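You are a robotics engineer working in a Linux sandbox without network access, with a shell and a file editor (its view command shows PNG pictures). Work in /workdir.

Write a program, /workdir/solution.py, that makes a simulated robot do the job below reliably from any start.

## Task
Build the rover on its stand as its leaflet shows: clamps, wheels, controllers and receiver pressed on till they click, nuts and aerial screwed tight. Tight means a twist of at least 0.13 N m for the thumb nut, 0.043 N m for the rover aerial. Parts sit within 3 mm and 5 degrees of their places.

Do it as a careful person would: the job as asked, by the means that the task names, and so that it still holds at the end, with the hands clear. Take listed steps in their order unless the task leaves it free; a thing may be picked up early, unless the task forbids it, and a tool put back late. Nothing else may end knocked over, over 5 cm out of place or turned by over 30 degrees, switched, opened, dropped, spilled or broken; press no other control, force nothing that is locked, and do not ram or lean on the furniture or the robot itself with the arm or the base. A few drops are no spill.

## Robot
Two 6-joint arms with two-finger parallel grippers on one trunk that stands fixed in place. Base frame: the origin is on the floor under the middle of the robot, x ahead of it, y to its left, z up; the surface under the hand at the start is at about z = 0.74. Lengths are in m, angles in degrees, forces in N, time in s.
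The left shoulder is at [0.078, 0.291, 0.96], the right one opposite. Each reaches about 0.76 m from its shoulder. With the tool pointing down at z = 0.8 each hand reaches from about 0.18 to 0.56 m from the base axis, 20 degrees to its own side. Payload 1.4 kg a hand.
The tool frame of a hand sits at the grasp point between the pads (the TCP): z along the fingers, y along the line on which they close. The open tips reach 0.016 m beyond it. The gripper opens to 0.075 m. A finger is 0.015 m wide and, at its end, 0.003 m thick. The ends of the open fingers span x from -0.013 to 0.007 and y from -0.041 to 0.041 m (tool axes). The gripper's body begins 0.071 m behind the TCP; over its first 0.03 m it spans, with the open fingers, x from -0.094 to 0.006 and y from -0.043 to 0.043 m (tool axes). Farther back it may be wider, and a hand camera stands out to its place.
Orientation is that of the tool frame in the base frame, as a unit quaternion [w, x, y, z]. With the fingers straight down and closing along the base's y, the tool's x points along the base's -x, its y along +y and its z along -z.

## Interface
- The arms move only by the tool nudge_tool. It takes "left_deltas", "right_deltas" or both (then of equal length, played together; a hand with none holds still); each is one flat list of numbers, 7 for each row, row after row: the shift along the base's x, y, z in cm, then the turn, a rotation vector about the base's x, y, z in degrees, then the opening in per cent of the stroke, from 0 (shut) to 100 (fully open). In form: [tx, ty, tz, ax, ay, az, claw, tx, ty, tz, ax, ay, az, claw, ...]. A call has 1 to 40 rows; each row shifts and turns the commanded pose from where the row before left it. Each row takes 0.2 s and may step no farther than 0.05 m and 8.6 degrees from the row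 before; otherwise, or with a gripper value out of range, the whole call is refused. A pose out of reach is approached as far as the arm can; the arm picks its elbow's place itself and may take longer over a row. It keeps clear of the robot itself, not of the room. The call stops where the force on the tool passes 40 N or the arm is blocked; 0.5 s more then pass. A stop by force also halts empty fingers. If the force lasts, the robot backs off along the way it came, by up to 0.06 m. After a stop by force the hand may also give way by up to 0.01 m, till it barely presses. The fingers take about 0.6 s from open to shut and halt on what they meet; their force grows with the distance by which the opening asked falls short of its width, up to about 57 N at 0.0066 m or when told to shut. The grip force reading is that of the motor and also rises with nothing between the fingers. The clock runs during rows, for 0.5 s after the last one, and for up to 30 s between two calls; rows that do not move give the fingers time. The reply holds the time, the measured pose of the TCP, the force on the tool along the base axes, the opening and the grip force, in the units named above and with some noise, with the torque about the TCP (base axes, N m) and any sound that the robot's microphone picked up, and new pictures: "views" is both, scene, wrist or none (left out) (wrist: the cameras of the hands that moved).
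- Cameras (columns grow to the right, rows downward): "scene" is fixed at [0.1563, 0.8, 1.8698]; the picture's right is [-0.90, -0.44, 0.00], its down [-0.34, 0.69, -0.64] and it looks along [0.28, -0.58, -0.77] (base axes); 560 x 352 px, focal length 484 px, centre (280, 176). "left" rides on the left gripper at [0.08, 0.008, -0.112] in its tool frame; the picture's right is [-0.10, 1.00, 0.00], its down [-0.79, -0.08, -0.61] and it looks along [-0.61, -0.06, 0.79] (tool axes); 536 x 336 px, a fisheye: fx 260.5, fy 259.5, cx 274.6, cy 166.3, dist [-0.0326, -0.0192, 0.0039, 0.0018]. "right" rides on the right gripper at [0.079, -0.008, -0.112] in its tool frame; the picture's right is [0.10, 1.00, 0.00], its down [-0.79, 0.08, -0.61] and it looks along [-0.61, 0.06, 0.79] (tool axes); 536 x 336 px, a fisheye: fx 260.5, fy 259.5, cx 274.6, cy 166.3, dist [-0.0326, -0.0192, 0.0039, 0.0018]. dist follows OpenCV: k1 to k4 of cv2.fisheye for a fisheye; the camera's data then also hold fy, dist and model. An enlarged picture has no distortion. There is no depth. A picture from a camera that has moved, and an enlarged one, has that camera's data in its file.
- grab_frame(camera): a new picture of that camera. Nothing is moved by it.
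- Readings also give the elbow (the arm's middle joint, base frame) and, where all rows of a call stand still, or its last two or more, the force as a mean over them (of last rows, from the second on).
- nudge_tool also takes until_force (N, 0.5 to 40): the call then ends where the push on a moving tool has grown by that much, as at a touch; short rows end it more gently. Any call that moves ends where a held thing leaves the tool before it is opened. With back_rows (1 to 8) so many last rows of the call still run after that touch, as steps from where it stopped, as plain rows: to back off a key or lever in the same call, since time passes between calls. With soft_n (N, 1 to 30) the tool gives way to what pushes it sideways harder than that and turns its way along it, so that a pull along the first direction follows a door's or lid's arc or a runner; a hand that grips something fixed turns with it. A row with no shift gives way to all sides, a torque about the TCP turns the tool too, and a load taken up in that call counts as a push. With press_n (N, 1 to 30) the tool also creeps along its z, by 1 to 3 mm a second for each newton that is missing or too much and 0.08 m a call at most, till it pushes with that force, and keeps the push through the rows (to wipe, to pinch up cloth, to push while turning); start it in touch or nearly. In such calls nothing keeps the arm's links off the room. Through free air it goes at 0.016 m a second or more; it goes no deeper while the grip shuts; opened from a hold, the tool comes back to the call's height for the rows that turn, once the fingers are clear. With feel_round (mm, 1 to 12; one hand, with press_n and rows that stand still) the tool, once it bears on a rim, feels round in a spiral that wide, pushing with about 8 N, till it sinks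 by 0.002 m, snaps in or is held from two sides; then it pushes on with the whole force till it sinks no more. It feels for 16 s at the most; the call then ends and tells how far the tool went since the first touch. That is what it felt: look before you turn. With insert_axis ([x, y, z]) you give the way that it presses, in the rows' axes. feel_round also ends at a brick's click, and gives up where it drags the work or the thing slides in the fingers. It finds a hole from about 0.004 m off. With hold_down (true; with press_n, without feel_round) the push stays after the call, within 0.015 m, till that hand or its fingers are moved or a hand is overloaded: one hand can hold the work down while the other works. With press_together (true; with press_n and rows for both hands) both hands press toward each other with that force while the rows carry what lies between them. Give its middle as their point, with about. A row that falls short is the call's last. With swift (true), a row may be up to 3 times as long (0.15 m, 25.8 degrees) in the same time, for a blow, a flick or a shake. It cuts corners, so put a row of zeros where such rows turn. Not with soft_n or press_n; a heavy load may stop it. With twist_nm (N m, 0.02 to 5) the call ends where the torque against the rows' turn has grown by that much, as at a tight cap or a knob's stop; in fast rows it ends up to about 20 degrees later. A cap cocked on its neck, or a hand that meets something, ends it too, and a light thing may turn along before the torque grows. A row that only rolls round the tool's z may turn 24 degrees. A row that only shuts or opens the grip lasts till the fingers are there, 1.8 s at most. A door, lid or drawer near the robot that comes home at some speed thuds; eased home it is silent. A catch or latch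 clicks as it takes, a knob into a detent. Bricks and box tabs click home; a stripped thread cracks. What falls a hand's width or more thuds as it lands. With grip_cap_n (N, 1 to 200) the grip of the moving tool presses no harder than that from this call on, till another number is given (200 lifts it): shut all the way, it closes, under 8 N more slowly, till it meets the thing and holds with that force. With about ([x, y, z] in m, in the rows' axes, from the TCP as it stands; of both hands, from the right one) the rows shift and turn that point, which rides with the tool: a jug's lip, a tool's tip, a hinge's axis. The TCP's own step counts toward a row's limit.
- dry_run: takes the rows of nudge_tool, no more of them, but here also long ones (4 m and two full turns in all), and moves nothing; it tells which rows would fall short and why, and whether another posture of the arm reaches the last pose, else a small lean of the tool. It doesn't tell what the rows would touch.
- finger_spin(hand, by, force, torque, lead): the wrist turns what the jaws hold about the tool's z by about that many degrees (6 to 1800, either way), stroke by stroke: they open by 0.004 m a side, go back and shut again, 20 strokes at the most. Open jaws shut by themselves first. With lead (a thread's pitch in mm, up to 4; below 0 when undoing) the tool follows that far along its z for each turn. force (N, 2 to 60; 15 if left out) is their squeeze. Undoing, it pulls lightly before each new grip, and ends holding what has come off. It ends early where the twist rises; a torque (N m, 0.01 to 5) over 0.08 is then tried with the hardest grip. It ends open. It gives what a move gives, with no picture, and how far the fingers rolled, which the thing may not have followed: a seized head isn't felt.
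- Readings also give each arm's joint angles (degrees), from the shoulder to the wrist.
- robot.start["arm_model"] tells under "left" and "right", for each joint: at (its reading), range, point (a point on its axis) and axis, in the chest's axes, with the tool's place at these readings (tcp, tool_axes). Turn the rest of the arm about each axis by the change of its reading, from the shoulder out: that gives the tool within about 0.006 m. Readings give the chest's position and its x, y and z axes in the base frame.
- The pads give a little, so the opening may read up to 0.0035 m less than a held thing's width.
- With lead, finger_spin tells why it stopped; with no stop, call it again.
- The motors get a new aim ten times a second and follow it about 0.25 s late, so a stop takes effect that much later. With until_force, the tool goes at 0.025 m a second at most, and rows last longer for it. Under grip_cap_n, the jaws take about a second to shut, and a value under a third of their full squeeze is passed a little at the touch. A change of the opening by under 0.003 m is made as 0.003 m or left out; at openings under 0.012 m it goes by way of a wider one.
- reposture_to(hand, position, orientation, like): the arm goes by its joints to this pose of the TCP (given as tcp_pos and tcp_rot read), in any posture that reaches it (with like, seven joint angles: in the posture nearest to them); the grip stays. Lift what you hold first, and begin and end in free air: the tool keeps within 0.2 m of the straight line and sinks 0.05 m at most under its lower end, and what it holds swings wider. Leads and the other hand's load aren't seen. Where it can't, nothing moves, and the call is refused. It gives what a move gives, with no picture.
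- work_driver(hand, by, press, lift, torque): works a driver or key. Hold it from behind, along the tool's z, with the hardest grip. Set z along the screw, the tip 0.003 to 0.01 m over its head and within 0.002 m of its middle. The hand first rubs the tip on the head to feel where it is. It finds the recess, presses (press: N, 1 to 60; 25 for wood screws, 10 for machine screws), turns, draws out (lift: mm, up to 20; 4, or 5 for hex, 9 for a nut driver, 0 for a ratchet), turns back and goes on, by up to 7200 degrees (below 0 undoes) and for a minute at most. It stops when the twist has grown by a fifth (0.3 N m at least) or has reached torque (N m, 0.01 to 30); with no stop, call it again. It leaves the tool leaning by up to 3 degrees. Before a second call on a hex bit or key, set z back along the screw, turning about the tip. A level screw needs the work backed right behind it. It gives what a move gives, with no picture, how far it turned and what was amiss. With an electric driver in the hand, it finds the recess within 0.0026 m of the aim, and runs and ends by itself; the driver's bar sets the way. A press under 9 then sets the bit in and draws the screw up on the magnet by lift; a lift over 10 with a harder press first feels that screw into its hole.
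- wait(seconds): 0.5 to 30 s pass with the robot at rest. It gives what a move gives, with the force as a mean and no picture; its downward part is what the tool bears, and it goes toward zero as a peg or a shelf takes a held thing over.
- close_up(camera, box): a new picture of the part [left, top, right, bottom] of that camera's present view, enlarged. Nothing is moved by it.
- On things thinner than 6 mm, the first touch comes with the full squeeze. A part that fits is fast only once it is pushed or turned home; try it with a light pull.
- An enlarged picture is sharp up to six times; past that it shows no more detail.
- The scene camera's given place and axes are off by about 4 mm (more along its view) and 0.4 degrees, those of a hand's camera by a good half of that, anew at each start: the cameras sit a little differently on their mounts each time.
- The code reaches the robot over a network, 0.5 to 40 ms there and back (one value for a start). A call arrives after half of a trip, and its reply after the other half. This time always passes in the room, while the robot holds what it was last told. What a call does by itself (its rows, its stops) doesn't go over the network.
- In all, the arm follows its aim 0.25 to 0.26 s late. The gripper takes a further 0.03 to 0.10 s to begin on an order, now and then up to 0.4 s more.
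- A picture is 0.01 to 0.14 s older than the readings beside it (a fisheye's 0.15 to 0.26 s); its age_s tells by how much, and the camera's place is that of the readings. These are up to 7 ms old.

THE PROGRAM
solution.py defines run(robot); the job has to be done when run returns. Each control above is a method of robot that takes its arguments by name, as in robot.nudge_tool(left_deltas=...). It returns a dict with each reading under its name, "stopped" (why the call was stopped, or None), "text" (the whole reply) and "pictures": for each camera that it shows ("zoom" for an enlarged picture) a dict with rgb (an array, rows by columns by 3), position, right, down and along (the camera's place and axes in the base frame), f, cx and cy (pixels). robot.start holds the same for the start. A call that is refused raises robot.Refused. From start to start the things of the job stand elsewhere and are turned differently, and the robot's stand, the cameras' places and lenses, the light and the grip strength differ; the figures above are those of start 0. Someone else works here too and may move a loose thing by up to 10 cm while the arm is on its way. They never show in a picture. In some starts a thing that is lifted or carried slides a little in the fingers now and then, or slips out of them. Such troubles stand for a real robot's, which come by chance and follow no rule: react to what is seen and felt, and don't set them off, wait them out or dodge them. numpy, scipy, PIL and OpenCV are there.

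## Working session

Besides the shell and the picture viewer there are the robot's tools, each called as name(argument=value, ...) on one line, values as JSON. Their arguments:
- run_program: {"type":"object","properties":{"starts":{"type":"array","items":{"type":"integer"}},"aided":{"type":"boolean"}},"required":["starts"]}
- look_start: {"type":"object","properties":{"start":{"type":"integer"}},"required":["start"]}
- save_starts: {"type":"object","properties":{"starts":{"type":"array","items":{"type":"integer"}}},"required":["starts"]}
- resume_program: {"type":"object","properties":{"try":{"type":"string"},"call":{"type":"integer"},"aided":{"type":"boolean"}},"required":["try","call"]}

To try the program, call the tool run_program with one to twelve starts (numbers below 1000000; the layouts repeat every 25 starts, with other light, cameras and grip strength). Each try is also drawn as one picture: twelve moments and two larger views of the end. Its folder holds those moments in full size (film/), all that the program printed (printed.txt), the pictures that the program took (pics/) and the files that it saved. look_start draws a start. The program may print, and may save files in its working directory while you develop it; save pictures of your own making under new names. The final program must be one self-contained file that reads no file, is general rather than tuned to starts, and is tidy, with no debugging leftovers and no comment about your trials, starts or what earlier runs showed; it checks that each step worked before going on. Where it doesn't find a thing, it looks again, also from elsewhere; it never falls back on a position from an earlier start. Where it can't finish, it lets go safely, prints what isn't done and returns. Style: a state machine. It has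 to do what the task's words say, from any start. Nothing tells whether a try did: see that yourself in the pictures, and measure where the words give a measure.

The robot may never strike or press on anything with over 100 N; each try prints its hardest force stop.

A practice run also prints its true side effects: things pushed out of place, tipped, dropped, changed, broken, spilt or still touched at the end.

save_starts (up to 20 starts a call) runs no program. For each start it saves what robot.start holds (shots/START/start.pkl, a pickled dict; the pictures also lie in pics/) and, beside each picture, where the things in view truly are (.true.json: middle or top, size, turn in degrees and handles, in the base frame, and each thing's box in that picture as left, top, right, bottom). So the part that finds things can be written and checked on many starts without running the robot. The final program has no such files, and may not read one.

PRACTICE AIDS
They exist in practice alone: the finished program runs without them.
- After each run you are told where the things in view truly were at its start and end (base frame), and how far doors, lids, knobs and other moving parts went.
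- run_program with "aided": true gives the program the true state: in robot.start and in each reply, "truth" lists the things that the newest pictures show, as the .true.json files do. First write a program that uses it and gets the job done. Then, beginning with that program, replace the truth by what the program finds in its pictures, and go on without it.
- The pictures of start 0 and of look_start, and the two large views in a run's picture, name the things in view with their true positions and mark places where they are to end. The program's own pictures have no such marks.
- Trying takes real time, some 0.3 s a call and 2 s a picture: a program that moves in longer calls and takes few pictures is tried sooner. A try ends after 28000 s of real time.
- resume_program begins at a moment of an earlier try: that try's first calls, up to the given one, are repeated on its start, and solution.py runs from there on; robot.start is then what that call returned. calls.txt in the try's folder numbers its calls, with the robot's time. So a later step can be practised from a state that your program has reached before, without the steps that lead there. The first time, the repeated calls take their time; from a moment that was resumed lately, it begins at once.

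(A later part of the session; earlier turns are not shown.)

```bash
cd /workdir; cat src/f_plan.py
```

```text
from e_world import *  #dev


# ---------------------------------------------------------------- grips and where the hand fits

PAD = np.array([0, 0, 11 * MM])
LEANS = range(-30, 56, 5)
HOVER, HEADROOM = 0.045, 0.095
FIRST_TURN = 45
FRICTIONS = (1.05, 0.8)


def pinches(sites, width, leans=LEANS, cost=0.0, yaws=(0, 180)):
    """Ways to pinch a lying part. A site has the closing line as its y, and its origin where the fingertips end."""
    found = []
    for site, lean, yaw in itertools.product(sites, leans, yaws):
        R, a = tool_axes(yaw, lean), np.radians(abs(lean))
        M = site @ pose(R, UP * (5 * np.cos(a) + 6 * np.sin(a)) * MM - R @ PAD)
        found.append(SimpleNamespace(pose=M, width=width * MM, cost=cost + abs(lean - 15) / 100))
    return found


def about_x(height, angle):
    return shift(z=height) @ pose(rx(angle))


def shaft_pinches():
    """Pinches of a motor's shaft, each as near to the collar as the outline of the fingers allows."""
    face = np.array([(x, 0, z) for z in np.arange(-5, 16.1) for x in (6, np.interp(z, (-5.5, 16), (-22, -5.6)))]) * MM
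    grips = pinches([about_x(9.9, roll) @ shift(z=-5.5) for roll in range(-40, 50, 10)], 5, range(-30, 31, 10))
    for grip in grips:
        x, y, z = move(grip.pose, face).T / MM
        grip.pose = shift(20.3 - x[np.hypot(y, z - 9.9) < 4].min()) @ grip.pose
    return grips


CROSS = pose(rz(90))
GRIPS = {
    'motor': shaft_pinches()
    + pinches([about_x(9.9, roll) @ shift(-13, 0, -3) for roll in range(-30, 31, 10)], 20, range(-30, 51, 10), 0.5)
    + pinches([shift(-8, 0, 5) @ CROSS], 41.1, cost=1),
    'clamp': pinches([shift(x, -4.2, 2.5) for x in (-32, -26, -16, 16, 26, 32)], 8.4, range(-35, 51, 5)),
    'wheel': pinches([shift(x, 0, 36) for x in (-8, 0, 8)], 20),
    'battery': pinches([shift(0, 0, 8)], 34.8) + pinches([shift(x, 0, 8) for x in (-22, 22)], 34.8, cost=1)
    + pinches([shift(0, 0, 8) @ CROSS], 69.8, cost=2),
    'deck': pinches([shift(0, 0, 1.8)], 52) + pinches([shift(x, 0, 1.8) for x in (-30, 30)], 52, cost=0.5)
    + pinches([shift(x, 0, 1.8) for x in (-65, 65)], 52, cost=1.5),
    'nut': pinches([shift(z=5.5)], 19.6, yaws=(0,)),
    'controller': pinches([shift(z=10.3) @ CROSS], 26.9) + pinches([shift(z=10.3)], 19.6, cost=0.3),
    'receiver': pinches([shift(z=6.5) @ CROSS], 33.8) + pinches([shift(z=6.5)], 21.8, cost=0.3),
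    'aerial': pinches([shift(z=15)], 12.2, yaws=(0,)),
}
TURNS = {'motor': 4, 'clamp': 2, 'battery': 2, 'controller': 2, 'nut': 24, 'aerial': 24}


@functools.lru_cache
def likenesses(name):
    """The turns of a part that leave it looking the same."""
    n = TURNS.get(name, 1)
    return np.array([pose(rz(360 * k / n)) for k in range(n)])


@functools.lru_cache
def grip_poses(name):
    """The tool's pose in the part's frame, for each likeness and grip."""
    return likenesses(name)[:, None] @ inv(KINDS[name].rests[0]) @ np.array([grip.pose for grip in GRIPS[name]])


def way_out(T):
    """The direction in which open fingers come to and leave the tool pose T."""
    d = UP - T[..., 2:3, 1] * T[..., :3, 1] - 0.2 * T[..., :3, 2]
    return d / np.linalg.norm(d, axis=-1, keepdims=True)


@functools.lru_cache(64)
def hand_shape(width):
    """The hand's faces and corners; its body counts as some millimetres larger than it is."""
    solids = fingers(width) + PALM
    extra = np.array([0, 0.5, 2] * 2 + [4] * len(PALM)) * MM
    return (np.vstack([s.normals for s in solids]), np.concatenate([s.offsets + e for s, e in zip(solids, extra)]),
            np.vstack([s.corners for s in solids]), np.repeat(extra, 8))


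def clearance(T, width, points):
    """How far the hand keeps from the points and from the table."""
    normals, offsets, corners, extra = hand_shape(round(width, 3))
    least = (move(T, corners)[:, 2] - extra).min() - TABLE
    local = move(inv(T), points)
    local = local[(np.abs(local[:, 1]) < corners[:, 1].max() + 0.005) & (local[:, 2] < 0.022)]
    return min(least, (local @ normals.T - offsets).reshape(len(local), len(offsets) // 6, 6).max(2).min(initial=1))


def wrist_clear(arm, T, points):
    frames = links(arm.hand, inverse(arm.hand, T))
    joints = np.array([move(frames[2], np.array([-ELBOW_STEP, 0, FORE - 0.06])), frames[3][:3, 3], frames[4][:3, 3]])
    low = joints[joints[:, 2] < points[:, 2].max(initial=0) + 0.047]
    return joints[:, 2].min() > TABLE + 0.047 and all(np.linalg.norm(points - j, axis=1).min() > 0.047 for j in low)


class Station:
    """A part's pose, where it is to be taken or left (along way_in), with what stands round it. Rates the grips there."""

    def __init__(self, name, M, around, way_in=None, thing=None, skewed=False, turning=False):
        self.name, self.pose, self.around, self.way_in, self.thing, self.turning = name, M, around, way_in, thing, turning
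        self.tools, self.own, self.known = M @ grip_poses(name), move(thing.pose if thing else M, SURFACES[name]), {}
        self.slacks = ((3, 0), (1.5, 0.3)) if way_in is not None else ((14, 1), (9, 1.3)) if skewed else ((7, 0), (4, 0.3), (2.5, 0.8))

    def strain(self, arm):
        """For each likeness and grip, a cost that grows near the ends of the arm's reach; beyond them it is infinite."""
        if arm not in self.known:
            T = self.tools
            room = np.minimum(arm.room(T), arm.room(nudged(T, HOVER * way_out(T))) + 1)
            lowest = (T[..., 2, :3] @ hand_shape(0.01)[2].T - hand_shape(0.01)[3]).min(-1) + T[..., 2, 3]
            cost = np.where((room > 1) & (lowest > TABLE), 1.5 * np.exp(-np.abs(room) / 8), np.inf)
            self.known[arm] = np.maximum(cost, np.roll(cost, FIRST_TURN // 15, 0)) if self.turning else cost
        return self.known[arm]

    def space(self, v, g):
        """The widest opening that there is room for, and the cost of how tight it is; or None."""
        if (v, g) not in self.known:
            T, width = self.tools[v, g], GRIPS[self.name][g].width
            around = self.around[np.abs(self.around - T[:3, 3] + 0.09 * T[:3, 2]).max(1) < 0.15]
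            points, self.known[v, g] = np.vstack([around, self.own]), None
            shut = [(nudged(T, d * (UP if self.way_in is None else self.way_in)), width, around) for d in (0, 0.012)]
            for slack, cost in self.slacks:
                opening, least = min(width + 2 * slack * MM, STROKE), 2.5 * MM
                for trial in shut + [(nudged(T, d * way_out(T)), opening, points) for d in (0, 0.01, 0.025, HOVER)]:
                    least = min(least, clearance(*trial)) if least > 0.6 * MM else least
                if least > 0.6 * MM:
                    self.known[v, g] = opening, cost + 0.5 * (2.5 - least / MM)
                    break
        return self.known[v, g]

    def hold(self, arm, g):
        """The best way for the arm to have grip g here, or None."""
        strain = self.strain(arm)[:, g]
        for v in np.argsort(strain)[:min(np.isfinite(strain).sum(), 10)]:
            if self.space(v, g) and wrist_clear(arm, self.tools[v, g], self.around):
                opening, cost = self.space(v, g)
                return SimpleNamespace(thing=self.thing, tool=self.tools[v, g], part=self.pose @ likenesses(self.name)[v],
                                       width=GRIPS[self.name][g].width, opening=opening, cost=cost + strain[v])
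        return None

    def can_take(self, arms):
        return any(self.hold(arm, g) for arm in arms for g in np.argsort(self.strain(arm).min(0)))


def cheapest(options):
    return min((option for option in options if option), key=lambda option: option.cost, default=None)


def hopes(arms, sources, targets):
    """For each way to pair them, the least that each grip can cost, going by the arms' reach alone."""
    own = np.array([grip.cost for grip in GRIPS[sources[0].name]])
    return [(own + source.strain(arm).min(0) + target.strain(arm).min(0), arm, source, target)
            for arm, source, target in itertools.product(arms, sources, targets)]


def hope(arms, sources, targets):
    return min(costs.min() for costs, *_ in hopes(arms, sources, targets))


def best_carry(arms, sources, targets):
    """The best way for one arm to carry a part from one of the sources to one of the targets, or None."""
    options = [(cost, g, *pair) for costs, *pair in hopes(arms, sources, targets) for g, cost in enumerate(costs)]
    best = None
    for least, g, arm, source, target in sorted(options, key=lambda option: option[0]):
        if least >= (best.cost - 0.1 if best else np.inf):
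            break
        leave = target.hold(arm, g)
        take = leave and source.hold(arm, g)
        if take:
            cost = GRIPS[source.name][g].cost + take.cost + leave.cost
            best = cheapest([best, SimpleNamespace(arm=arm, take=take, leave=leave, cost=cost, staged=False)])
    return best


POKES = np.array([pose(tool_axes(yaw, lean) @ rz(roll))
                  for yaw, lean, roll in itertools.product(range(-90, 91, 15), (0, 10, 20, 30, 40, 50, 55, 60, 65, 70, 80), (0, -90, 90))])
FINGERTIP = np.array([(x, y, 16) for x in (-5.6, 6) for y in (-2.8, 2.8)]) * MM


def pokes(arms, point, push, around, force):
    """The arms and poses in which shut fingers can press on a point along the direction push, best first."""
    tools = POKES[POKES[:, :3, 2] @ push > 0.3]
    tips = FINGERTIP @ tools[:, :3, :3].transpose(0, 2, 1)
    touching = (tips @ push > (tips @ push).max(1, keepdims=True) - 0.5 * MM)[..., None]
    tools = nudged(tools, point - (tips * touching).sum(1) / touching.sum(1))
    around, found = around[np.linalg.norm(around - point, axis=1) < 0.32], []
    for arm in arms:
        rooms = np.minimum(arm.room(tools), arm.room(nudged(tools, -0.025 * push)))
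        for T, room in zip(tools[rooms > 2], rooms[rooms > 2]):
            pushed = arm.straightest(T, push, point, force) if force > 5 else push
            slant = 1.0 if pushed is None else np.linalg.norm(np.cross(pushed, push)) / force
            found.append((1.5 * np.exp(-room / 8) + 1 - T[:3, 2] @ push + 0.3 * abs(T[2, 1]) + 3 * slant, arm, T))
    for _, arm, T in sorted(found, key=lambda f: f[0]):
        if all(clearance(nudged(T, -d * push), 0.0, around) > 2.5 * MM for d in (0, 0.012, 0.025)) and wrist_clear(arm, T, around):
            yield arm, T


def longest_run(free):
    """The longest run of true entries, counted downward round a ring."""
    count, best = len(free), []
    for first in range(count):
        run = list(itertools.takewhile(lambda v: free[v], ((first - k) % count for k in range(count))))
        best = max(best, run, key=len)
    return best


def best_arc(arms, station):
    """An arm and its tool poses along the longest clockwise turn of a part on its stud."""
    options = [(longest_run(station.strain(arm)[:, g] < 1.1), arm, g) for arm in arms for g in range(station.tools.shape[1])]
    best = (None, [])
    for run, arm, g in sorted(options, key=lambda option: -len(option[0])):
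        if len(run) > len(best[1]):
            run = longest_run([v in run and bool(station.space(v, g)) and station.space(v, g)[1] < 0.8
                               and wrist_clear(arm, station.tools[v, g], station.around) for v in range(len(station.tools))])
            best = max(best, (arm, station.tools[run, g]), key=lambda b: len(b[1]))
    return best


def depth_in(points, shape):
    """How far each of the points lies inside the outline that a shape has from above."""
    hull = cv2.convexHull((shape[:, :2] / MM).astype(np.float32))
    return np.array([cv2.pointPolygonTest(hull, (float(x), float(y)), True) for x, y in points[:, :2] / MM]) * MM


def top_spots(thing):
    """Some points, spread over a part's top, that a fingertip can rest on."""
    shape = move(thing.pose, SURFACES[thing.name])
    body = max(thing.solids, key=lambda s: np.ptp(s.corners, axis=0).prod() / len(s.corners) ** 0.5)
    corners = move(thing.pose, body.corners)
    spots = corners.mean(0) + np.array(list(itertools.product(range(-46, 47, 2), range(-46, 47, 2), [0]))) * MM
    spots, chosen = spots[depth_in(spots, corners) > 2.8 * MM], [corners.mean(0)]
    for _ in range(12):
        chosen.append(spots[cKDTree(chosen).query(spots)[0].argmax()])
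    return np.array([(*p[:2], shape[np.linalg.norm((shape - p)[:, :2], axis=1) < 6 * MM, 2].max(initial=TABLE)) for p in chosen])


def best_drag(arms, thing, around, later):
    """An arm and the two tool poses between which its shut fingers drag a part to a nearer or freer place, away from
    what stands round it now and later; or None. They bear on it so far back that the table's friction cannot tip it."""
    shape, spots = move(thing.pose, SURFACES[thing.name]), top_spots(thing)
    middle, present, future = shape.mean(0), cKDTree(around[:, :2]), cKDTree(later[:, :2])

    def badness(way):
        room = future.query(shape[::3, :2] + way[:2])[0].min()
        return 30 * max(stretch(middle + way) - 0.58, 0) - 30 * min(room, 0.035) + 2 * np.linalg.norm(way)

    least = min(present.query(shape[::3, :2])[0].min() - 0.5 * MM, 5 * MM)
    ways = [rz(angle)[:, 0] * length for angle in range(75, 286, 15) for length in (0.03, 0.06, 0.09, 0.12)]
    ways += [rz(angle)[:, 0] * length for angle in range(-60, 61, 30) for length in (0.03, 0.06) if middle[0] < 0.55]
    ways = [way for way in ways if within_reach(middle + 1.2 * way)
            and all(present.query(shape[::3, :2] + k * way[:2])[0].min() > least for k in np.linspace(0.1, 1, 10))]
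    starts = functools.cache(lambda k: list(itertools.islice(pokes(arms, spots[k], -UP, around, 2), 12)))
    for way, friction in itertools.product(sorted(ways, key=badness), FRICTIONS):
        firm = depth_in(spots + friction * (spots[:, 2:] - TABLE) * way / np.linalg.norm(way), shape[shape[:, 2] < TABLE + 0.008])
        for k in sorted(np.nonzero(firm > 0)[0], key=lambda k: np.linalg.norm(spots[k] - middle) - 5 * min(firm[k], 4 * MM)):
            for arm, T in starts(k):
                if arm.room(nudged(T, way)) > 2 and all(clearance(nudged(T, s * way), 0.0, around) > 2 * MM for s in (1, 0.6, 0.3)):
                    return arm, T, nudged(T, way)
    return None
```

```bash
cd /workdir; cat src/g_job.py
```

```text
from f_plan import *  #dev


# ---------------------------------------------------------------- the job

PARK = np.array([0, -50, 110, 85, 90, 0.0])
STANCES = ((25, 0, 0), (25, 0, 70), (35, 35, 30), (55, 0, 0), (40, 0, 0, 0.22), (35, -35, -30), (25, 0, -70), (10, 0, 0))
SEARCH_ORDER = (('chassis',), ('rack',), ('holder', 'deck', 'battery'),
                ('clamp', 'motor', 'nut', 'controller', 'receiver', 'wheel', 'aerial'))
SWEEP = [(x, y) for i, y in enumerate((-0.09, -0.27, -0.45, 0.09, 0.27, 0.45)) for x in (0.38, 0.55, 0.72)[::(-1) ** i]]
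THREADS = {'nut': SimpleNamespace(length=4.6, pitch=0.8, tight=0.13, grip=50),
           'aerial': SimpleNamespace(length=4.6, pitch=0.8, tight=0.043, grip=28)}


class Seat:
    """A part's place on its base. The part comes from the side way, can first touch at the height rim (mm), is in
    its seat below the height inside, and is then left to rest, pressed till it clicks, poked home or screwed down."""

    def __init__(self, name, base, home, rim, inside, finish='rest', way=(0, 0, 1), poses=None):
        self.name, self.base, self.home, self.poses = name, base, home, poses or [home]
        self.rim, self.inside, self.finish, self.way = rim * MM, inside * MM, finish, np.array(way, float)
        self.sway = ((0,), (0,))
        self.thing, self.fast, self.done = None, False, False


def motor_seat(x, side):
    """A motor comes down a little too far out, to pass the socket, and then moves in, to pass the wall."""
    seat = Seat('motor', 'chassis', shift(x, side * 35.4, 10) @ pose(rz(90 * side) @ ry(90)), SOCKET_TOP, 2.5)
    seat.sway = ((16.5, 18.5), (-0.6, 1.4))
    return seat


def clamp_seat(x):
    """A clamp is held with a finger under it, so it is left with its peg half in, leaning away from the hand."""
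    poses = [shift(x, 0, SOCKET_TOP - 3.8) @ pose(ry(10) @ rx(side)) @ shift(z=12) @ CROSS for side in (-4, 4)]
    return Seat('clamp', 'chassis', shift(x, 0, SOCKET_TOP) @ CROSS, 5, 1.8, 'poke', poses=poses)


def screw_seat(name, x, foot, top):
    """A threaded part is left where its thread begins."""
    start = foot + THREADS[name].length
    return Seat(name, 'deck', shift(x, 0, foot), top - start, (top - start) / 2, 'screw', poses=[shift(x, 0, start)])


def leaflet():
    """The steps in the leaflet's order; within a step, the far places come first."""
    corners = list(itertools.product((AXLE, -AXLE), (1, -1)))
    return [*[motor_seat(x, s) for x, s in corners], clamp_seat(AXLE), clamp_seat(-AXLE),
            *[Seat('wheel', 'chassis', shift(x, s * 64, 10) @ pose(rz(90 - 90 * s) @ rx(-90)), 11, 6, 'click', (0, s, 0))
              for x, s in corners],
            Seat('battery', 'chassis', np.eye(4), 5.4, 2.7),
            Seat('deck', 'chassis', shift(z=POST_TOP), STUD_TOP - POST_TOP, 3),
            *[screw_seat('nut', x, DECK_FLOOR, STUD_TOP - POST_TOP) for x in (POST, -POST)],
            *[Seat('controller', 'deck', shift(x, 0, DECK_FLOOR + 1) @ CROSS, 3.3, 2.3, 'click') for x in (CONTROLLER_X, -CONTROLLER_X)],
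            Seat('receiver', 'deck', shift(RECEIVER_X, 0, DECK_FLOOR + 1) @ CROSS, 3.3, 2.3, 'click'),
            screw_seat('aerial', MAST, MAST_FOOT, MAST_TOP)]


class Workbench:
    """The two arms and what is known of the things before them, with the basic moves and looks."""

    def __init__(self, robot):
        self.robot, self.arms = robot, [Arm(hand, robot) for hand in SIDE]
        self.arms[0].other, self.arms[1].other = self.arms[::-1]
        self.things, self.frame, self.seats = [], [], leaflet()

    @property
    def chassis(self):
        return self.frame[0]

    def loose(self, name):
        return [t for t in self.things if t.name == name and t.parent is None]

    def missing(self):
        return [name for name in KINDS if sum(t.name == name for t in self.things) < KINDS[name].count]

    def points(self, without=None):
        return np.vstack([move(t.pose, SURFACES[t.name]) for t in self.things if t is not without and t.parent not in self.arms])

    def later_points(self, thing):
        """What will stand round a part by its turn: all that does now, and the parts fitted earlier with their ways in."""
        earlier = itertools.takewhile(lambda seat: seat.name != thing.name, self.seats)
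        return np.vstack([self.points(thing)] + [
            move(self.chassis.pose @ nudged(seat.home, d * seat.way), SURFACES[seat.name])
            for seat in earlier if seat.base == 'chassis' and not seat.done for d in (0, 0.02 * (1 - seat.way[2]))])

    def bodies(self, view, *without):
        """All that may hide something in a view."""
        back = inv(view.pose)
        near = [t for t in self.things if t not in without
                and view.inside(view.pixel(move(back @ t.pose, SURFACES[t.name][::5])), -10).any()]
        hands = []
        if hasattr(view, 'arm'):
            other = view.arm.other
            hands = [(fingers(round(view.width, 4)), view.tool), (fingers(round(other.width, 4)), back @ other.pose)]
        return [(t.solids, back @ t.pose) for t in near] + hands

    # ------------------------------------------------------------ moving

    def travel(self, arm, M, still=1):
        """Goes to M by the joints, with the other arm out of the way."""
        self.park(arm.other)
        self.swing(arm, M, still)

    def park(self, arm):
        if np.abs(inverse(arm.hand, arm.aim) - PARK).max() > 15:
            self.swing(arm, arm.at(PARK), 0)

    def swing(self, arm, M, still):
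        """Keeps hand and load high enough over all that stands on the table."""
        shape = hand_shape(STROKE)[2]
        if arm.load:
            shape = np.vstack([shape, move(arm.load.local, SURFACES[arm.load.name][::10])])
        ceiling = max(TABLE + HEADROOM, self.points()[:, 2].max() + 0.02 if self.things else 0)
        start, end = arm.q, arm.joints(M)
        path = []
        for q in np.linspace(start, end, int(np.abs(end - start).max() / 6) + 2):
            P = arm.at(q)
            P = nudged(P, UP * max(0, ceiling - move(P, shape)[:, 2].min()))
            path.append(arm.at(np.clip(arm.joints(P), LOW, HIGH)))
        arm.sag = arm.sag / 2
        arm.follow(path + [M], still)

    def viewpoint(self, arm, target, lean, side=0.0, roll=0.0, distance=0.11):
        """A tool pose that shows the target, leaned as asked or as much more as the arm's reach needs."""
        for more in range(0, 60, 5):
            R = tool_axes(heading(target - shoulder(arm.hand)), lean + more, side) @ rz(roll)
            M = pose(R, target - distance * R[:, 2])
            M[2, 3] += max(0, TABLE + HEADROOM - move(M, hand_shape(STROKE)[2])[:, 2].min())
            if arm.room(M) > 4:
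                return M
        return None

    def openness(self, arm, M, points, without=None):
        """The share of the points that nothing hides from the hand's camera at the tool pose M."""
        back = inv(M @ arm.mount)
        points = move(back, points)
        bodies = [(t.solids, back @ t.pose) for t in self.things if t is not without and t.parent not in self.arms]
        return np.mean(cast(bodies, points / points[:, 2:])[0] > points[:, 2] - 2 * MM)

    def viewpoints(self, points, without=None, distance=0.11):
        """The arms and tool poses that show the points, best first."""
        found, target = [], points.mean(0)
        for arm, (side, roll) in itertools.product(self.arms, ((0, 0), (0, 90), (0, -90), (30, 0), (-30, 0))):
            M = self.viewpoint(arm, target, 20, side, roll, distance)
            if M is not None:
                far = np.linalg.norm(target - shoulder(arm.hand))
                found.append((self.openness(arm, M, points, without) - (abs(roll) + abs(side)) / 600 - far, arm, M))
        return [f[1:] for f in sorted(found, key=lambda f: -f[0])]

    # ------------------------------------------------------------ looking

    def sight_chassis(self, view, tries=12):
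        """The chassis's pose as a hand's view shows it, or None. The arm's calibration learns from the sight."""
        calibration, known = view.arm.calibration, self.chassis.pose
        solids = self.chassis.solids + [s.moved(t.local) for t in self.frame[1:] for s in t.solids]
        guess, others = inv(view.pose) @ known, self.bodies(view, *self.frame)
        fit = locate(view, solids, guess, 2 * calibration.doubt(view, known) + doubt([0.1] * 3 + [0.4] * 3), others, tries)
        trace('chassis', view, fit, solids, others, guess)  #dev
        if fit.found < 0.5:
            return None
        calibration.add(view, known, fit)
        view.pose = calibration.camera(view)
        return view.pose @ fit.pose

    def measure_camera(self, arm):
        """Finds how the camera sits on the hand from how it sees the fingers."""
        arm.open_to(0.03)
        view = arm.look(move(arm.pose, np.array([0, 0, -0.005])), 0.04)
        solids = fingers(round(view.width, 4), 'grey')
        fit = locate(view, solids, view.tool, doubt([0.2, 0.2, 0.2, 2, 2, 4], inv(view.tool)))
        trace('fingers', view, fit, solids, (), view.tool)  #dev
        arm.open_to(STROKE, 3)
        if fit.found > 0.4:
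            tip = np.array([0, 0, 0.01])
            arm.calibration.camera_shift = tip - move(inv(view.tool) @ fit.pose, tip)

    def calibrate(self, arm):
        """Looks at the chassis from many sides; returns how often it was found."""
        target = move(self.chassis.pose, np.array([0, 0, 0.01]))
        stances = [M for M in (self.viewpoint(arm, target, *stance) for stance in STANCES) if M is not None]
        seen = 0
        for i, M in enumerate(stances):
            self.travel(arm, M, 2)
            if i == 0:
                self.measure_camera(arm)
            seen += self.sight_chassis(arm.look(target, 0.125), 150 if seen < 3 else 40) is not None
        return seen

    def add(self, thing):
        """Notes a thing with what it holds. The wheels stand in their racks as they will sit on that side of the rover."""
        self.things.append(thing)
        say('   found', thing.name, thing.pose[:3, 3] / MM, thing.merit)  #dev
        if thing.name == 'chassis':
            thing.put(pose(rz(heading(thing.pose[:, 0])), (*thing.pose[:2, 3], TABLE + STAND)))
            self.frame = [thing]
        for name, M in CONTENTS.get(thing.name, []):
            if name in self.missing():
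                if name == 'wheel' and thing.pose[1, 3] < self.chassis.pose[1, 3]:
                    M = M @ pose(ry(180))
                self.things.append(Thing(name, thing.pose @ M))
                self.things[-1].home = thing

    def discover(self, view):
        """Notes all missing things that a view shows."""
        for names in SEARCH_ORDER:
            if self.frame or 'chassis' in names:
                for thing in detect(view, [n for n in names if n in self.missing()], self.things, self.bodies(view)):
                    self.add(thing)

    def look_from_above(self):
        for arm in self.arms:
            self.park(arm)
        view = overview(self.robot)
        keep(f'overview{len(self.things) or ""}', (view.rgb, view.f, view.centre, view.pose))  #dev
        self.discover(view)

    def look_round(self, point, radius=0.06):
        """Looks for missing things round a point on the table, with a hand's camera."""
        point = np.r_[point[:2], TABLE + 0.008]
        ring = np.array([point + r * radius * rz(a)[:, 0] for r in (0.3, 1) for a in range(0, 360, 30)])
        for arm, M in self.viewpoints(ring, distance=0.18)[:1]:
            arm.claw = 100.0
            self.travel(arm, M, 2)
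            view = arm.look(point, 0.17)
            trace('round', view, Fit(inv(view.pose) @ self.chassis.pose), self.chassis.solids[:2], (), inv(view.pose) @ self.chassis.pose)  #dev
            self.discover(view)

    def sweep(self, names):
        """Looks over the whole table, patch by patch, until none of these kinds is missing."""
        for x, y in SWEEP:
            if set(names) & set(self.missing()):
                self.look_round((x, self.chassis.pose[1, 3] + y))

    # ------------------------------------------------------------ planning

    def staging_places(self, thing):
        """Poses on free parts of the table where a part can be laid down to be taken anew."""
        shape, around = SURFACES[thing.name][::7], cKDTree(self.points(thing)[:, :2])
        sort, middle, places = KINDS[thing.name], self.chassis.pose[1, 3], []
        for yaw in range(0, 20 if thing.name in THREADS else sort.period, 20):
            spots = [pose(rz(yaw), (x, middle + y, TABLE)) @ sort.rests[0]
                     for x in np.arange(0.32, 0.57, 0.04) for y in np.arange(-0.42, 0.33, 0.04)]
            places += [M for M in spots if around.query(move(M, shape)[:, :2], distance_upper_bound=0.022)[0].min() > 1]
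        return places[::1 + len(places) // 250]

    def base_of(self, seat):
        return next(t for t in self.frame if t.name == seat.base)

    def targets(self, seat):
        M, around = self.base_of(seat).pose, self.points(seat.thing)
        return [Station(seat.name, M @ P, around, M[:3, :3] @ seat.way, turning=seat.finish == 'screw') for P in seat.poses]

    def sources(self, things, skews, around=None):
        """The stations of loose parts; at a skew, the shutting fingers are left to turn the part by that much."""
        return [Station(t.name, t.pose @ level(t.pose) @ pose(rz(skew)) @ inv(level(t.pose)),
                        self.points(t) if around is None else around, thing=t, skewed=skew != 0)
                for t in things for skew in skews if not (skew and t.home)]

    def awkward(self, thing):
        """Whether a loose part will be out of reach by its turn, or in the way before it."""
        later = self.later_points(thing)
        if cKDTree(later[len(self.points(thing)):]).query(move(thing.pose, SURFACES[thing.name]))[0].min() < 4 * MM:
            return True
        return not any(station.can_take(self.arms) for station in self.sources([thing], (0, -15, 15), later))

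    def by_stage(self, sources, targets):
        """The best carry of a part to a staging place from which it can go to one of the targets."""
        thing, found = sources[0].thing, []
        around = self.points(thing)
        stages = [Station(thing.name, P, around, UP) for P in self.staging_places(thing)]
        costs = [hope(self.arms, sources, [s]) + hope(self.arms, [s], targets) for s in stages]
        for i in np.argsort(costs)[:min(np.isfinite(costs).sum(), 12)]:
            first = best_carry(self.arms, sources, [stages[i]])
            second = first and best_carry(self.arms, [Station(thing.name, stages[i].pose, around)], targets)
            if second:
                first.cost, first.staged = first.cost + second.cost, True
                found.append(first)
            if len(found) == 4:
                break
        return cheapest(found)

    def route(self, things, seat):
        """The next carry toward a seat: straight there if one grip suits both ends, else to a staging place."""
        targets = self.targets(seat)
        for skews in ((0,), (-15, 15), (-30, 30)):
            sources = [s for s in self.sources(things, skews) if s.can_take(self.arms)]
            direct = [s for s in sources if s.thing.rest is not None or s.thing.home]
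            best = best_carry(self.arms, direct, targets) if direct else None
            if best and best.cost < 4:
                return best
            for source in sorted(sources, key=lambda s: min(s.strain(arm).min() for arm in self.arms)):
                best = cheapest([best, self.by_stage([source], targets)])
                if best:
                    return best
        return None
```

```bash
cd /workdir; cat src/h_skills.py
```

```text
from g_job import *  #dev


# ---------------------------------------------------------------- handling parts

SQUEEZE = {'aerial': 25, 'nut': 25}
FENCED = ('battery', 'controller', 'receiver')
ALIKE_BOTH_WAYS = ('clamp', 'deck', 'receiver')


def size_of(thing):
    return np.linalg.norm(SURFACES[thing.name], axis=1).max()


class Fitting:
    """The moves that bring a held part into its seat: goal is its pose there, way the side from which it comes."""

    def __init__(self, arm, seat, goal, base):
        self.arm, self.seat, self.thing, self.goal = arm, seat, arm.load, goal
        self.in_base, self.way = inv(base) @ goal, base[:3, :3] @ seat.way
        self.misses, self.offset = 0, np.zeros(3)

    def part(self, height):
        return nudged(self.goal @ shift(z=np.interp(height / MM, *self.seat.sway)), height * self.way + self.offset)

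    def tool(self, height):
        return self.part(height) @ inv(self.thing.local)

    def height(self):
        return (self.thing.pose - self.goal)[:3, 3] @ self.way

    def aside(self):
        return (self.thing.pose - self.part(self.height()))[:3, 3]

    def hover(self, height):
        self.arm.line(self.tool(height), 0.004, 0)
        self.arm.settle(self.tool(height), 0.7 + 1.5 * np.abs(self.way), self.thing.local)

    def push(self, force):
        self.arm.lean_on(self.arm.pose, -force * self.way, self.thing.pose[:3, 3], still=0)

    def advance(self):
        """Moves the part in until it is home or stuck."""
        while self.height() > MM:
            target = max(self.height() - 7 * MM, -2.5 * MM)
            self.arm.follow([self.tool(h) for h in np.linspace(self.height(), target, 5)[1:]], 0)
            say('     advance', self.height() / MM, self.aside() / MM)  #dev
            if self.height() > target + 3.5 * MM:
                self.push(3)
                say('     pushed ', self.height() / MM, self.aside() / MM)  #dev
                if self.height() > target + 3.5 * MM:
                    return

    def peck(self, tries):
        """Sets the part in. Where it meets a rim, it is lifted and set down anew, ever farther round the aim."""
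        for _ in range(tries):
            self.hover(min(self.height(), self.seat.rim) + 3.5 * MM)
            self.advance()
            if self.height() < self.seat.inside:
                return
            self.arm.allow_for(-self.aside())
            self.misses += 1
            self.offset = np.clip(0.25 * (self.misses - 2), 0, 1.3) * MM * rz(137 * self.misses)[:2, 0] @ square_to(self.way)

    def tip_in(self, corner):
        """Dips one corner of a flat-bottomed part into its fence, pushes it into the fence's corner and lays it flat."""
        arm, rim, size = self.arm, self.seat.rim, self.thing.solids[0].corners[:, :2].max(0)
        point, slopes, outward = np.r_[size * corner, 0], np.degrees(2 * MM / size) * corner, np.r_[corner, 0]

        def tool(share, inset, height):
            tilted = pose(rx(-share * slopes[1]) @ ry(share * slopes[0]), point - inset * outward + UP * height)
            return self.goal @ tilted @ pose(None, -point) @ inv(self.thing.local)

        arm.line(nudged(arm.pose, UP * max(rim + 2 * MM - self.height(), 0)), still=0)
        arm.line(tool(1, 1.8 * MM, rim + 2 * MM), 0.005, 0)
        arm.settle(tool(1, 1.8 * MM, rim + 2 * MM), (1, 1, 1.3), self.thing.local @ pose(None, point))
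        arm.line(tool(1, 1.8 * MM, rim - 3.5 * MM), 0.002, 0)
        say('     dipped', move(inv(self.goal) @ self.thing.pose, point) / MM - point / MM)  #dev
        sideways, at = self.goal[:3, :3] @ outward * 1.3, move(self.goal, point)
        arm.lean_on(tool(1, 0, rim - 3 * MM), sideways, at, steps=3, still=0)
        say('     cornered', move(inv(self.goal) @ self.thing.pose, point) / MM - point / MM)  #dev
        arm.send([arm.pushing(tool(k, 0, rim - 3 * MM), sideways - 2.5 * (1 - k) * UP, at) for k in np.linspace(0.85, 0, 6)])
        say('     flat', six_numbers(inv(self.goal) @ self.thing.pose))  #dev
        arm.send([arm.pushing(self.tool(0), 0.5 * sideways - 3.5 * UP, self.goal[:3, 3], twist)
                  for twist in (0.2, 0.2, -0.2, -0.2, 0)])
        say('     twisted', six_numbers(inv(self.goal) @ self.thing.pose))  #dev

    def corners(self):
        """The part's corners, those farthest from the hand first."""
        toward = (self.goal[:3, :3].T @ self.arm.pose[:3, 2])[:2]
        return sorted(np.array([(1, 1), (1, -1), (-1, 1), (-1, -1)]), key=lambda corner: -corner @ toward)

    def start_thread(self):
        """Gives a threaded part its first clockwise turn, so that it stays on its stud."""
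        axis, start = pose(None, self.thing.pose[:3, 3]), self.arm.pose
        self.arm.follow([nudged(axis @ pose(rz(-a)) @ inv(axis) @ start, -2.5 * MM * UP) for a in range(5, FIRST_TURN + 1, 5)])


class Handler(Workbench):
    """Takes parts, lays them down, fits and fastens them."""

    def sight(self, thing, view, guess, covariance, tries=30):
        """A thing's pose as a view shows it near a guess, and how sure that is."""
        others, guess = self.bodies(view, thing), inv(view.pose) @ guess
        fit = locate(view, thing.solids, guess, covariance, others, tries)
        trace(thing.name, view, fit, thing.solids, others, guess, likelihood(view, thing.solids, fit, others))  #dev
        return view.pose @ fit.pose, likelihood(view, thing.solids, fit, others)

    def resting(self, thing):
        """How a loose thing should lie, going by where it was last seen, and how far it may differ from that."""
        M, rest, far = thing.pose, thing.rest, thing.spread
        racks = [t for t in self.things if t.name == 'rack' and t is not thing]
        under = [move(inv(t.pose) @ M, SURFACES[thing.name])[:, :2] / MM - (53, 0) for t in racks]
        if rest is None or any((np.abs(p) < (86, 48)).all(1).any() for p in under):
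            return M, doubt([2, 2, far / 2 + 1, far, far, 2.5], level(M))
        M = pose(rz(heading((M @ inv(rest))[:, 0])), (*M[:2, 3], TABLE + rest[2, 3])) @ pose(rest[:3, :3])
        return M, doubt([0.4, 0.4, far / 2 + 1, far, far, 0.7], level(M))

    def refresh(self, thing, view, least=0.36):
        """Takes a loose thing's pose from a view; tells whether it was found there."""
        guess, covariance = self.resting(thing)
        M, sure = self.sight(thing, view, guess, covariance + view.arm.calibration.doubt(view, guess))
        if thing.name in ALIKE_BOTH_WAYS and thing.spread > 3:
            middle = move(M, thing.solids[0].centre)
            turned = pose(rz(180), middle) @ pose(None, -middle) @ M
            other = self.sight(thing, view, turned, doubt([1, 1, 2, 2, 2, 1.5], level(turned)), 8)
            M, sure = max((M, sure), other, key=lambda seen: seen[1])
        if sure < least:
            return False
        for t in self.things:
            if t.home is thing and t.spread > 4:
                t.put(M @ inv(thing.pose) @ t.pose)
        thing.put(M)
        thing.spread = 2.0
        return True

    def in_sight(self, arm, M, thing):
        return self.openness(arm, M, move(thing.pose, SURFACES[thing.name][::9]), thing)

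    def inspect(self, thing, carry=None):
        """Looks at a part and its neighbours, if it can from the side that the hand will come from; tells whether it is there."""
        stances = []
        if carry:
            M = nudged(carry.take.tool, -0.09 * carry.take.tool[:3, 2])
            M[2, 3] += max(0, TABLE + HEADROOM - move(M, hand_shape(STROKE)[2])[:, 2].min())
            stances = [(carry.arm, M)] if carry.arm.room(M) > 2 and self.in_sight(carry.arm, M, thing) > 0.6 else []
        for arm, M in (stances + self.viewpoints(move(thing.pose, SURFACES[thing.name][::9]), thing))[:2]:
            arm.claw = 100.0
            self.travel(arm, M, 2)
            view = arm.look(thing.pose[:3, 3], 0.11)
            for t in self.things:
                if t.parent is None and t not in (self.chassis, thing) and t.spread > 4 \
                        and view.inside(view.pixel(move(inv(view.pose), t.pose[:3, 3])), 30):
                    self.refresh(t, view, 0.5)
            if self.refresh(thing, view):
                return True
        return False

    def last_look(self, arm, thing):
        """Looks at a part from just before it, unless something hides it; tells whether it is still there."""
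        return self.in_sight(arm, arm.pose, thing) < 0.45 or self.refresh(thing, arm.look(thing.pose[:3, 3], size_of(thing) + 0.02))

    def take(self, arm, hold):
        """Picks a part up; tells whether it was still there."""
        thing, way = hold.thing, way_out(hold.tool)
        tool_in_part, likeness = inv(thing.pose) @ hold.tool, inv(thing.pose) @ hold.part
        arm.claw = 100 * hold.opening / STROKE
        above = nudged(hold.tool, HOVER * way)
        if np.abs(gap(arm.pose, above)[:3]).max() > 25 or np.abs(gap(arm.pose, above)[3:5]).max() > 90:
            self.travel(arm, above, 0)
        else:
            arm.line(nudged(above, UP * 0.01), 0.025, 0)
        arm.line(nudged(hold.tool, 0.7 * HOVER * way), still=2)
        if not self.last_look(arm, thing):
            return False
        self.pinch(arm, hold, thing.pose @ tool_in_part, thing.pose @ likeness, way)
        arm.line(nudged(arm.pose, UP * 0.015), 0.005, 0)
        arm.line(nudged(arm.pose, UP * 0.03), still=2)
        self.feel_load(arm.look(thing.pose[:3, 3], size_of(thing) + 0.01))
        return True

    def pinch(self, arm, hold, tool, part, way):
        """Comes along a way to the pose tool and shuts on the part, which the fingers then set straight."""
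        thing = hold.thing
        arm.follow([nudged(tool, k * HOVER * way) for k in (0.55, 0.55, 0.4, 0.25, 0.1, 0)], 0)
        arm.settle(tool, (1.2, 1.2, 1.3), tries=4)
        arm.open_to(0, 4, grip_cap_n=SQUEEZE.get(thing.name, 200))
        say('   grip', arm.width / MM, 'for', hold.width / MM, gap(tool, arm.pose))  #dev
        if not -3 * MM < arm.width - hold.width < 4 * MM:
            thing.spread = 5.0
            raise Trouble(f'the fingers missed the {thing.name}')
        miss = six_numbers(inv(tool) @ arm.pose) * (0, 1, 0, 1, 0, 1)
        thing.put(arm.pose @ inv(tool @ small_pose(miss)) @ part, arm)
        arm.load = thing

    def feel_load(self, view):
        """Takes from a hand's view how its part sits in the fingers."""
        arm, thing = view.arm, view.arm.load
        at = inv(thing.local) @ pose(None, PAD)
        best = self.sight(thing, view, thing.pose, doubt([0.7, 3, 0.7, 1, 0.5, 1], at), 15)
        if best[1] < 0.45:
            best = max(best, self.sight(thing, view, thing.pose, doubt([2, 10, 2, 4, 1, 4], at), 50), key=lambda b: b[1])
        if best[1] > 0.25:
            thing.put(best[0], arm)

    def let_go(self, arm, opening, parent=None):
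        thing, arm.load = arm.load, None
        thing.put(thing.pose, parent)
        arm.line(arm.pose, still=0)
        arm.open_to(opening, 2)
        arm.follow([nudged(arm.pose, d * MM * way_out(arm.pose)) for d in (3, 7, 12, 20, 32, 45)], 2)

    def lay_down(self, arm, hold):
        thing = arm.load
        self.travel(arm, nudged(hold.part @ inv(thing.local), UP * 0.04), 2)
        self.feel_load(arm.look(thing.pose[:3, 3], size_of(thing) + 0.01))
        tool = hold.part @ inv(thing.local)
        arm.line(nudged(tool, UP * 0.014), still=0)
        arm.line(nudged(tool, -UP * 3 * MM), 0.005)
        self.let_go(arm, hold.opening)
        thing.spread = 4.0

    def drag(self, thing):
        """Drags a part that no grip can reach to a nearer or freer place."""
        plan = best_drag(self.arms, thing, self.points(thing), self.later_points(thing))
        if plan is None:
            raise Trouble(f'the {thing.name} is out of reach')
        arm, start, end = plan
        way, before = (end - start)[:3, 3], thing.pose
        arm.claw = 0.0
        self.travel(arm, nudged(start, UP * 0.025), 2)
        if self.last_look(arm, thing):
            start = nudged(start, (thing.pose - before)[:3, 3])
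            arm.line(nudged(start, 4 * MM * UP), 0.008, 0)
            arm.settle(nudged(start, 4 * MM * UP), (1.5, 1.5, 2))
            arm.line(start, 0.003, 0)
            arm.lean_on(start, -2.5 * UP, move(start, PAD), still=0)
            force = 2.5 * (0.7 * way / np.linalg.norm(way) - UP)
            arm.send([arm.pushing(M, force, move(M, PAD)) for M in steps_between(start, nudged(start, way), 0.006, 5)], 1)
            arm.lean_on(arm.pose, np.zeros(3), move(arm.pose, PAD), still=0)
            say('   dragged', gap(start, arm.pose), way / MM)  #dev
            thing.put(nudged(thing.pose, (arm.pose - start)[:3, 3] * (1, 1, 0)))
            arm.line(nudged(arm.pose, UP * 0.03), 0.006)

    # ------------------------------------------------------------ fitting and fastening

    def sight_base(self, seat, view):
        """The pose of the thing that a seat is on, as a view shows it."""
        base, chassis = self.base_of(seat), self.sight_chassis(view)
        if chassis is None:
            return base.pose
        if base is self.chassis:
            return chassis
        M, sure = self.sight(base, view, chassis @ base.local, doubt([0.15, 0.15, 0.3, 0.4, 0.4, 0.3]), 3)
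        return M if sure > 0.35 else chassis @ base.local

    def aim(self, fitting, radius):
        """Looks at the held part and its seat together."""
        arm = fitting.arm
        view = arm.look(fitting.goal[:3, 3] + fitting.seat.rim * fitting.way, radius)
        self.feel_load(view)
        fitting.goal = self.sight_base(fitting.seat, view) @ fitting.in_base
        tool = fitting.goal @ inv(fitting.thing.local)
        say('   aim', fitting.height() / MM, fitting.aside() / MM, 'room', arm.room(tool), clearance(tool, arm.width + MM, self.points()) / MM)  #dev
        if fitting.height() > fitting.seat.inside and (arm.room(tool) < -2 or clearance(tool, arm.width + MM, self.points()) < -2 * MM):
            raise Trouble(f'the {fitting.thing.name} sits badly in the fingers')

    def insert(self, fitting):
        """Brings the held part before its seat and sets it in."""
        arm, seat, radius = fitting.arm, fitting.seat, 0.025 + size_of(fitting.thing)
        self.travel(arm, nudged(fitting.tool(seat.rim + 0.012), 0.02 * UP), 2)
        self.aim(fitting, 0.11)
        arm.line(fitting.tool(seat.rim + 0.006), 0.008, 2)
        self.aim(fitting, radius)
        for attempt in range(6):
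            if seat.name in FENCED and attempt % 3 < 2:
                fitting.tip_in(fitting.corners()[attempt % 3])
            else:
                fitting.peck(3)
            fitting.push(1)
            arm.send([], 1)
            self.aim(fitting, radius)
            if arm.clicked or fitting.height() < seat.inside:
                return
        raise Trouble(f'the {seat.name} does not go into its seat')

    def misfit(self, seat, arm):
        """Looks at a part in its seat. Returns how proud it stands (mm), how far aside (mm) and how far it leans."""
        thing, base = seat.thing, self.base_of(seat)
        view = arm.look(thing.pose[:3, 3], 0.03 + size_of(thing))
        seen = self.sight_base(seat, view) @ inv(base.pose)
        guesses = [(seen @ thing.pose, [3, 3, 2, 1.5, 1.5, 2.5], 20), (seen @ thing.pose, [8, 8, 8, 5, 5, 5], 60)]
        for guess, sigmas, tries in guesses:
            M, sure = self.sight(thing, view, guess, doubt(sigmas, level(guess)), tries)
            if sure > 0.38:
                thing.put(inv(seen) @ M, self.chassis)
                M = inv(base.pose) @ thing.pose
                off = (M - seat.home)[:3, 3] / MM
                say('   MISFIT', seat.name, off, np.degrees(np.arccos(min(M[:3, 2] @ seat.home[:3, 2], 1))))  #dev
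                return off @ seat.way, np.linalg.norm(np.cross(off, seat.way)), np.degrees(np.arccos(min(M[:3, 2] @ seat.home[:3, 2], 1)))
        return None

    def poke(self, seat, forces):
        """Presses a part home with the shut fingers; returns the arm that did it."""
        thing, base = seat.thing, self.base_of(seat).pose
        way, home = base[:3, :3] @ seat.way, base @ seat.home
        point = home[:3, 3] + way * (move(pose(home[:3, :3]), SURFACES[thing.name]) @ way).max()
        proud = max((thing.pose - home)[:3, 3] @ way, 0)
        arm, tool = next(pokes(self.arms, point, -way, self.points(thing), min(max(forces), 26)), (None, None))
        if arm is None:
            raise Trouble(f'there is no room to press on the {thing.name}')
        arm.claw, arm.clicked = 0.0, False
        self.travel(arm, nudged(tool, way * (proud + 0.015) + UP * 0.02), 2)
        seen = self.sight_base(seat, arm.look(point, 0.1)) @ inv(base)
        tool, point = seen @ tool, move(seen, point)
        arm.line(nudged(tool, way * (proud + 0.004)), 0.006, 0)
        arm.settle(nudged(tool, way * (proud + 0.004)), (1.5, 1.5, 1.5))
        arm.line(tool, 0.003, 0)
        arm.press(tool, -way, point, forces)
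        arm.line(nudged(tool, way * 0.015), 0.004, 0)
        arm.claw = 70.0
        arm.line(nudged(tool, way * 0.02 + UP * 0.025), still=2)
        thing.put(home, self.chassis)
        return arm

    def stroke(self, arm, path, width, grip, **options):
        """Grips a threaded part, turns it along a path of tool poses and goes back with open fingers.
        Returns the share of the path that the part was held through, and why the turn was stopped, if it was."""
        arm.settle(path[0], (1.5, 1.5, 1.8), tries=2)
        arm.open_to(0, 1, grip_cap_n=grip)
        held, at = abs(arm.width - width) < 3 * MM, gap(path[0], arm.pose)
        stopped = arm.send(arm.led([nudged(M, -UP * (2 + grip / 15) * MM) for M in path[1:]]), **options) if held else None
        k = int(np.argmin([abs(gap(arm.pose, M)[2]) for M in path]))
        say('   stroke grip', grip, 'w', arm.width / MM, arm.reply[arm.hand + '_finger_force'], 'at', at[3:], 'end', k, len(path), gap(path[k], arm.pose), 'T', arm.torque, stopped)  #dev
        arm.open_to(width + 0.008, 1)
        arm.follow(path[k::-1], 0)
        return k / (len(path) - 1), stopped

    def screw(self, seat):
        """Runs a threaded part down with a light grip, and tightens it with one that slips before the thread strips."""
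        thread, base, width = THREADS[seat.name], self.base_of(seat).pose, GRIPS[seat.name][0].width
        arm, tools = best_arc(self.arms, Station(seat.name, base @ seat.home, self.points(seat.thing), UP))
        if len(tools) < 3:
            raise Trouble(f'there is no room to turn the {seat.name}')
        height = np.clip((seat.thing.pose - base @ seat.home)[2, 3], 0, thread.length * MM)
        arm.claw = 100 * (width + 0.008) / STROKE
        self.travel(arm, nudged(tools[0], UP * height + 0.035 * way_out(tools[0])), 2)
        tools = self.sight_base(seat, arm.look(seat.thing.pose[:3, 3], 0.1)) @ inv(base) @ tools
        path = [tools[0]] + [M for A, B in zip(tools, tools[1:]) for M in steps_between(A, B, 1, 8)]
        arm.line(nudged(path[0], UP * height), 0.008, 0)
        say('   ARC', arm.hand, len(tools), np.degrees(np.arccos(-tools[0][2, 2])), height / MM)  #dev
        sweep, left, resisted = 15 * (len(tools) - 1), height / MM / thread.pitch * 360, 0
        while left > -900 and resisted < 2:
            here = [nudged(M, UP * max(left, 0) / 360 * thread.pitch * MM) for M in path]
            if left > 400:
                share, stopped = self.stroke(arm, here, width, 10)
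            else:
                share, stopped = self.stroke(arm, here, width, thread.grip, twist_nm=1.15 * thread.tight)
                resisted = resisted + 1 if stopped and 'left the tool' not in stopped else 0
            left -= max(share * sweep, 15)
            say('     left', left); self.spy(seat, arm)  #dev
        arm.follow([nudged(arm.pose, d * MM * way_out(arm.pose)) for d in (5, 12, 20, 32, 45)], 2)
        seat.thing.put(base @ seat.home, self.chassis)
        return arm, resisted == 2

    def spy(self, seat, arm):  #dev
        pass  #dev
```

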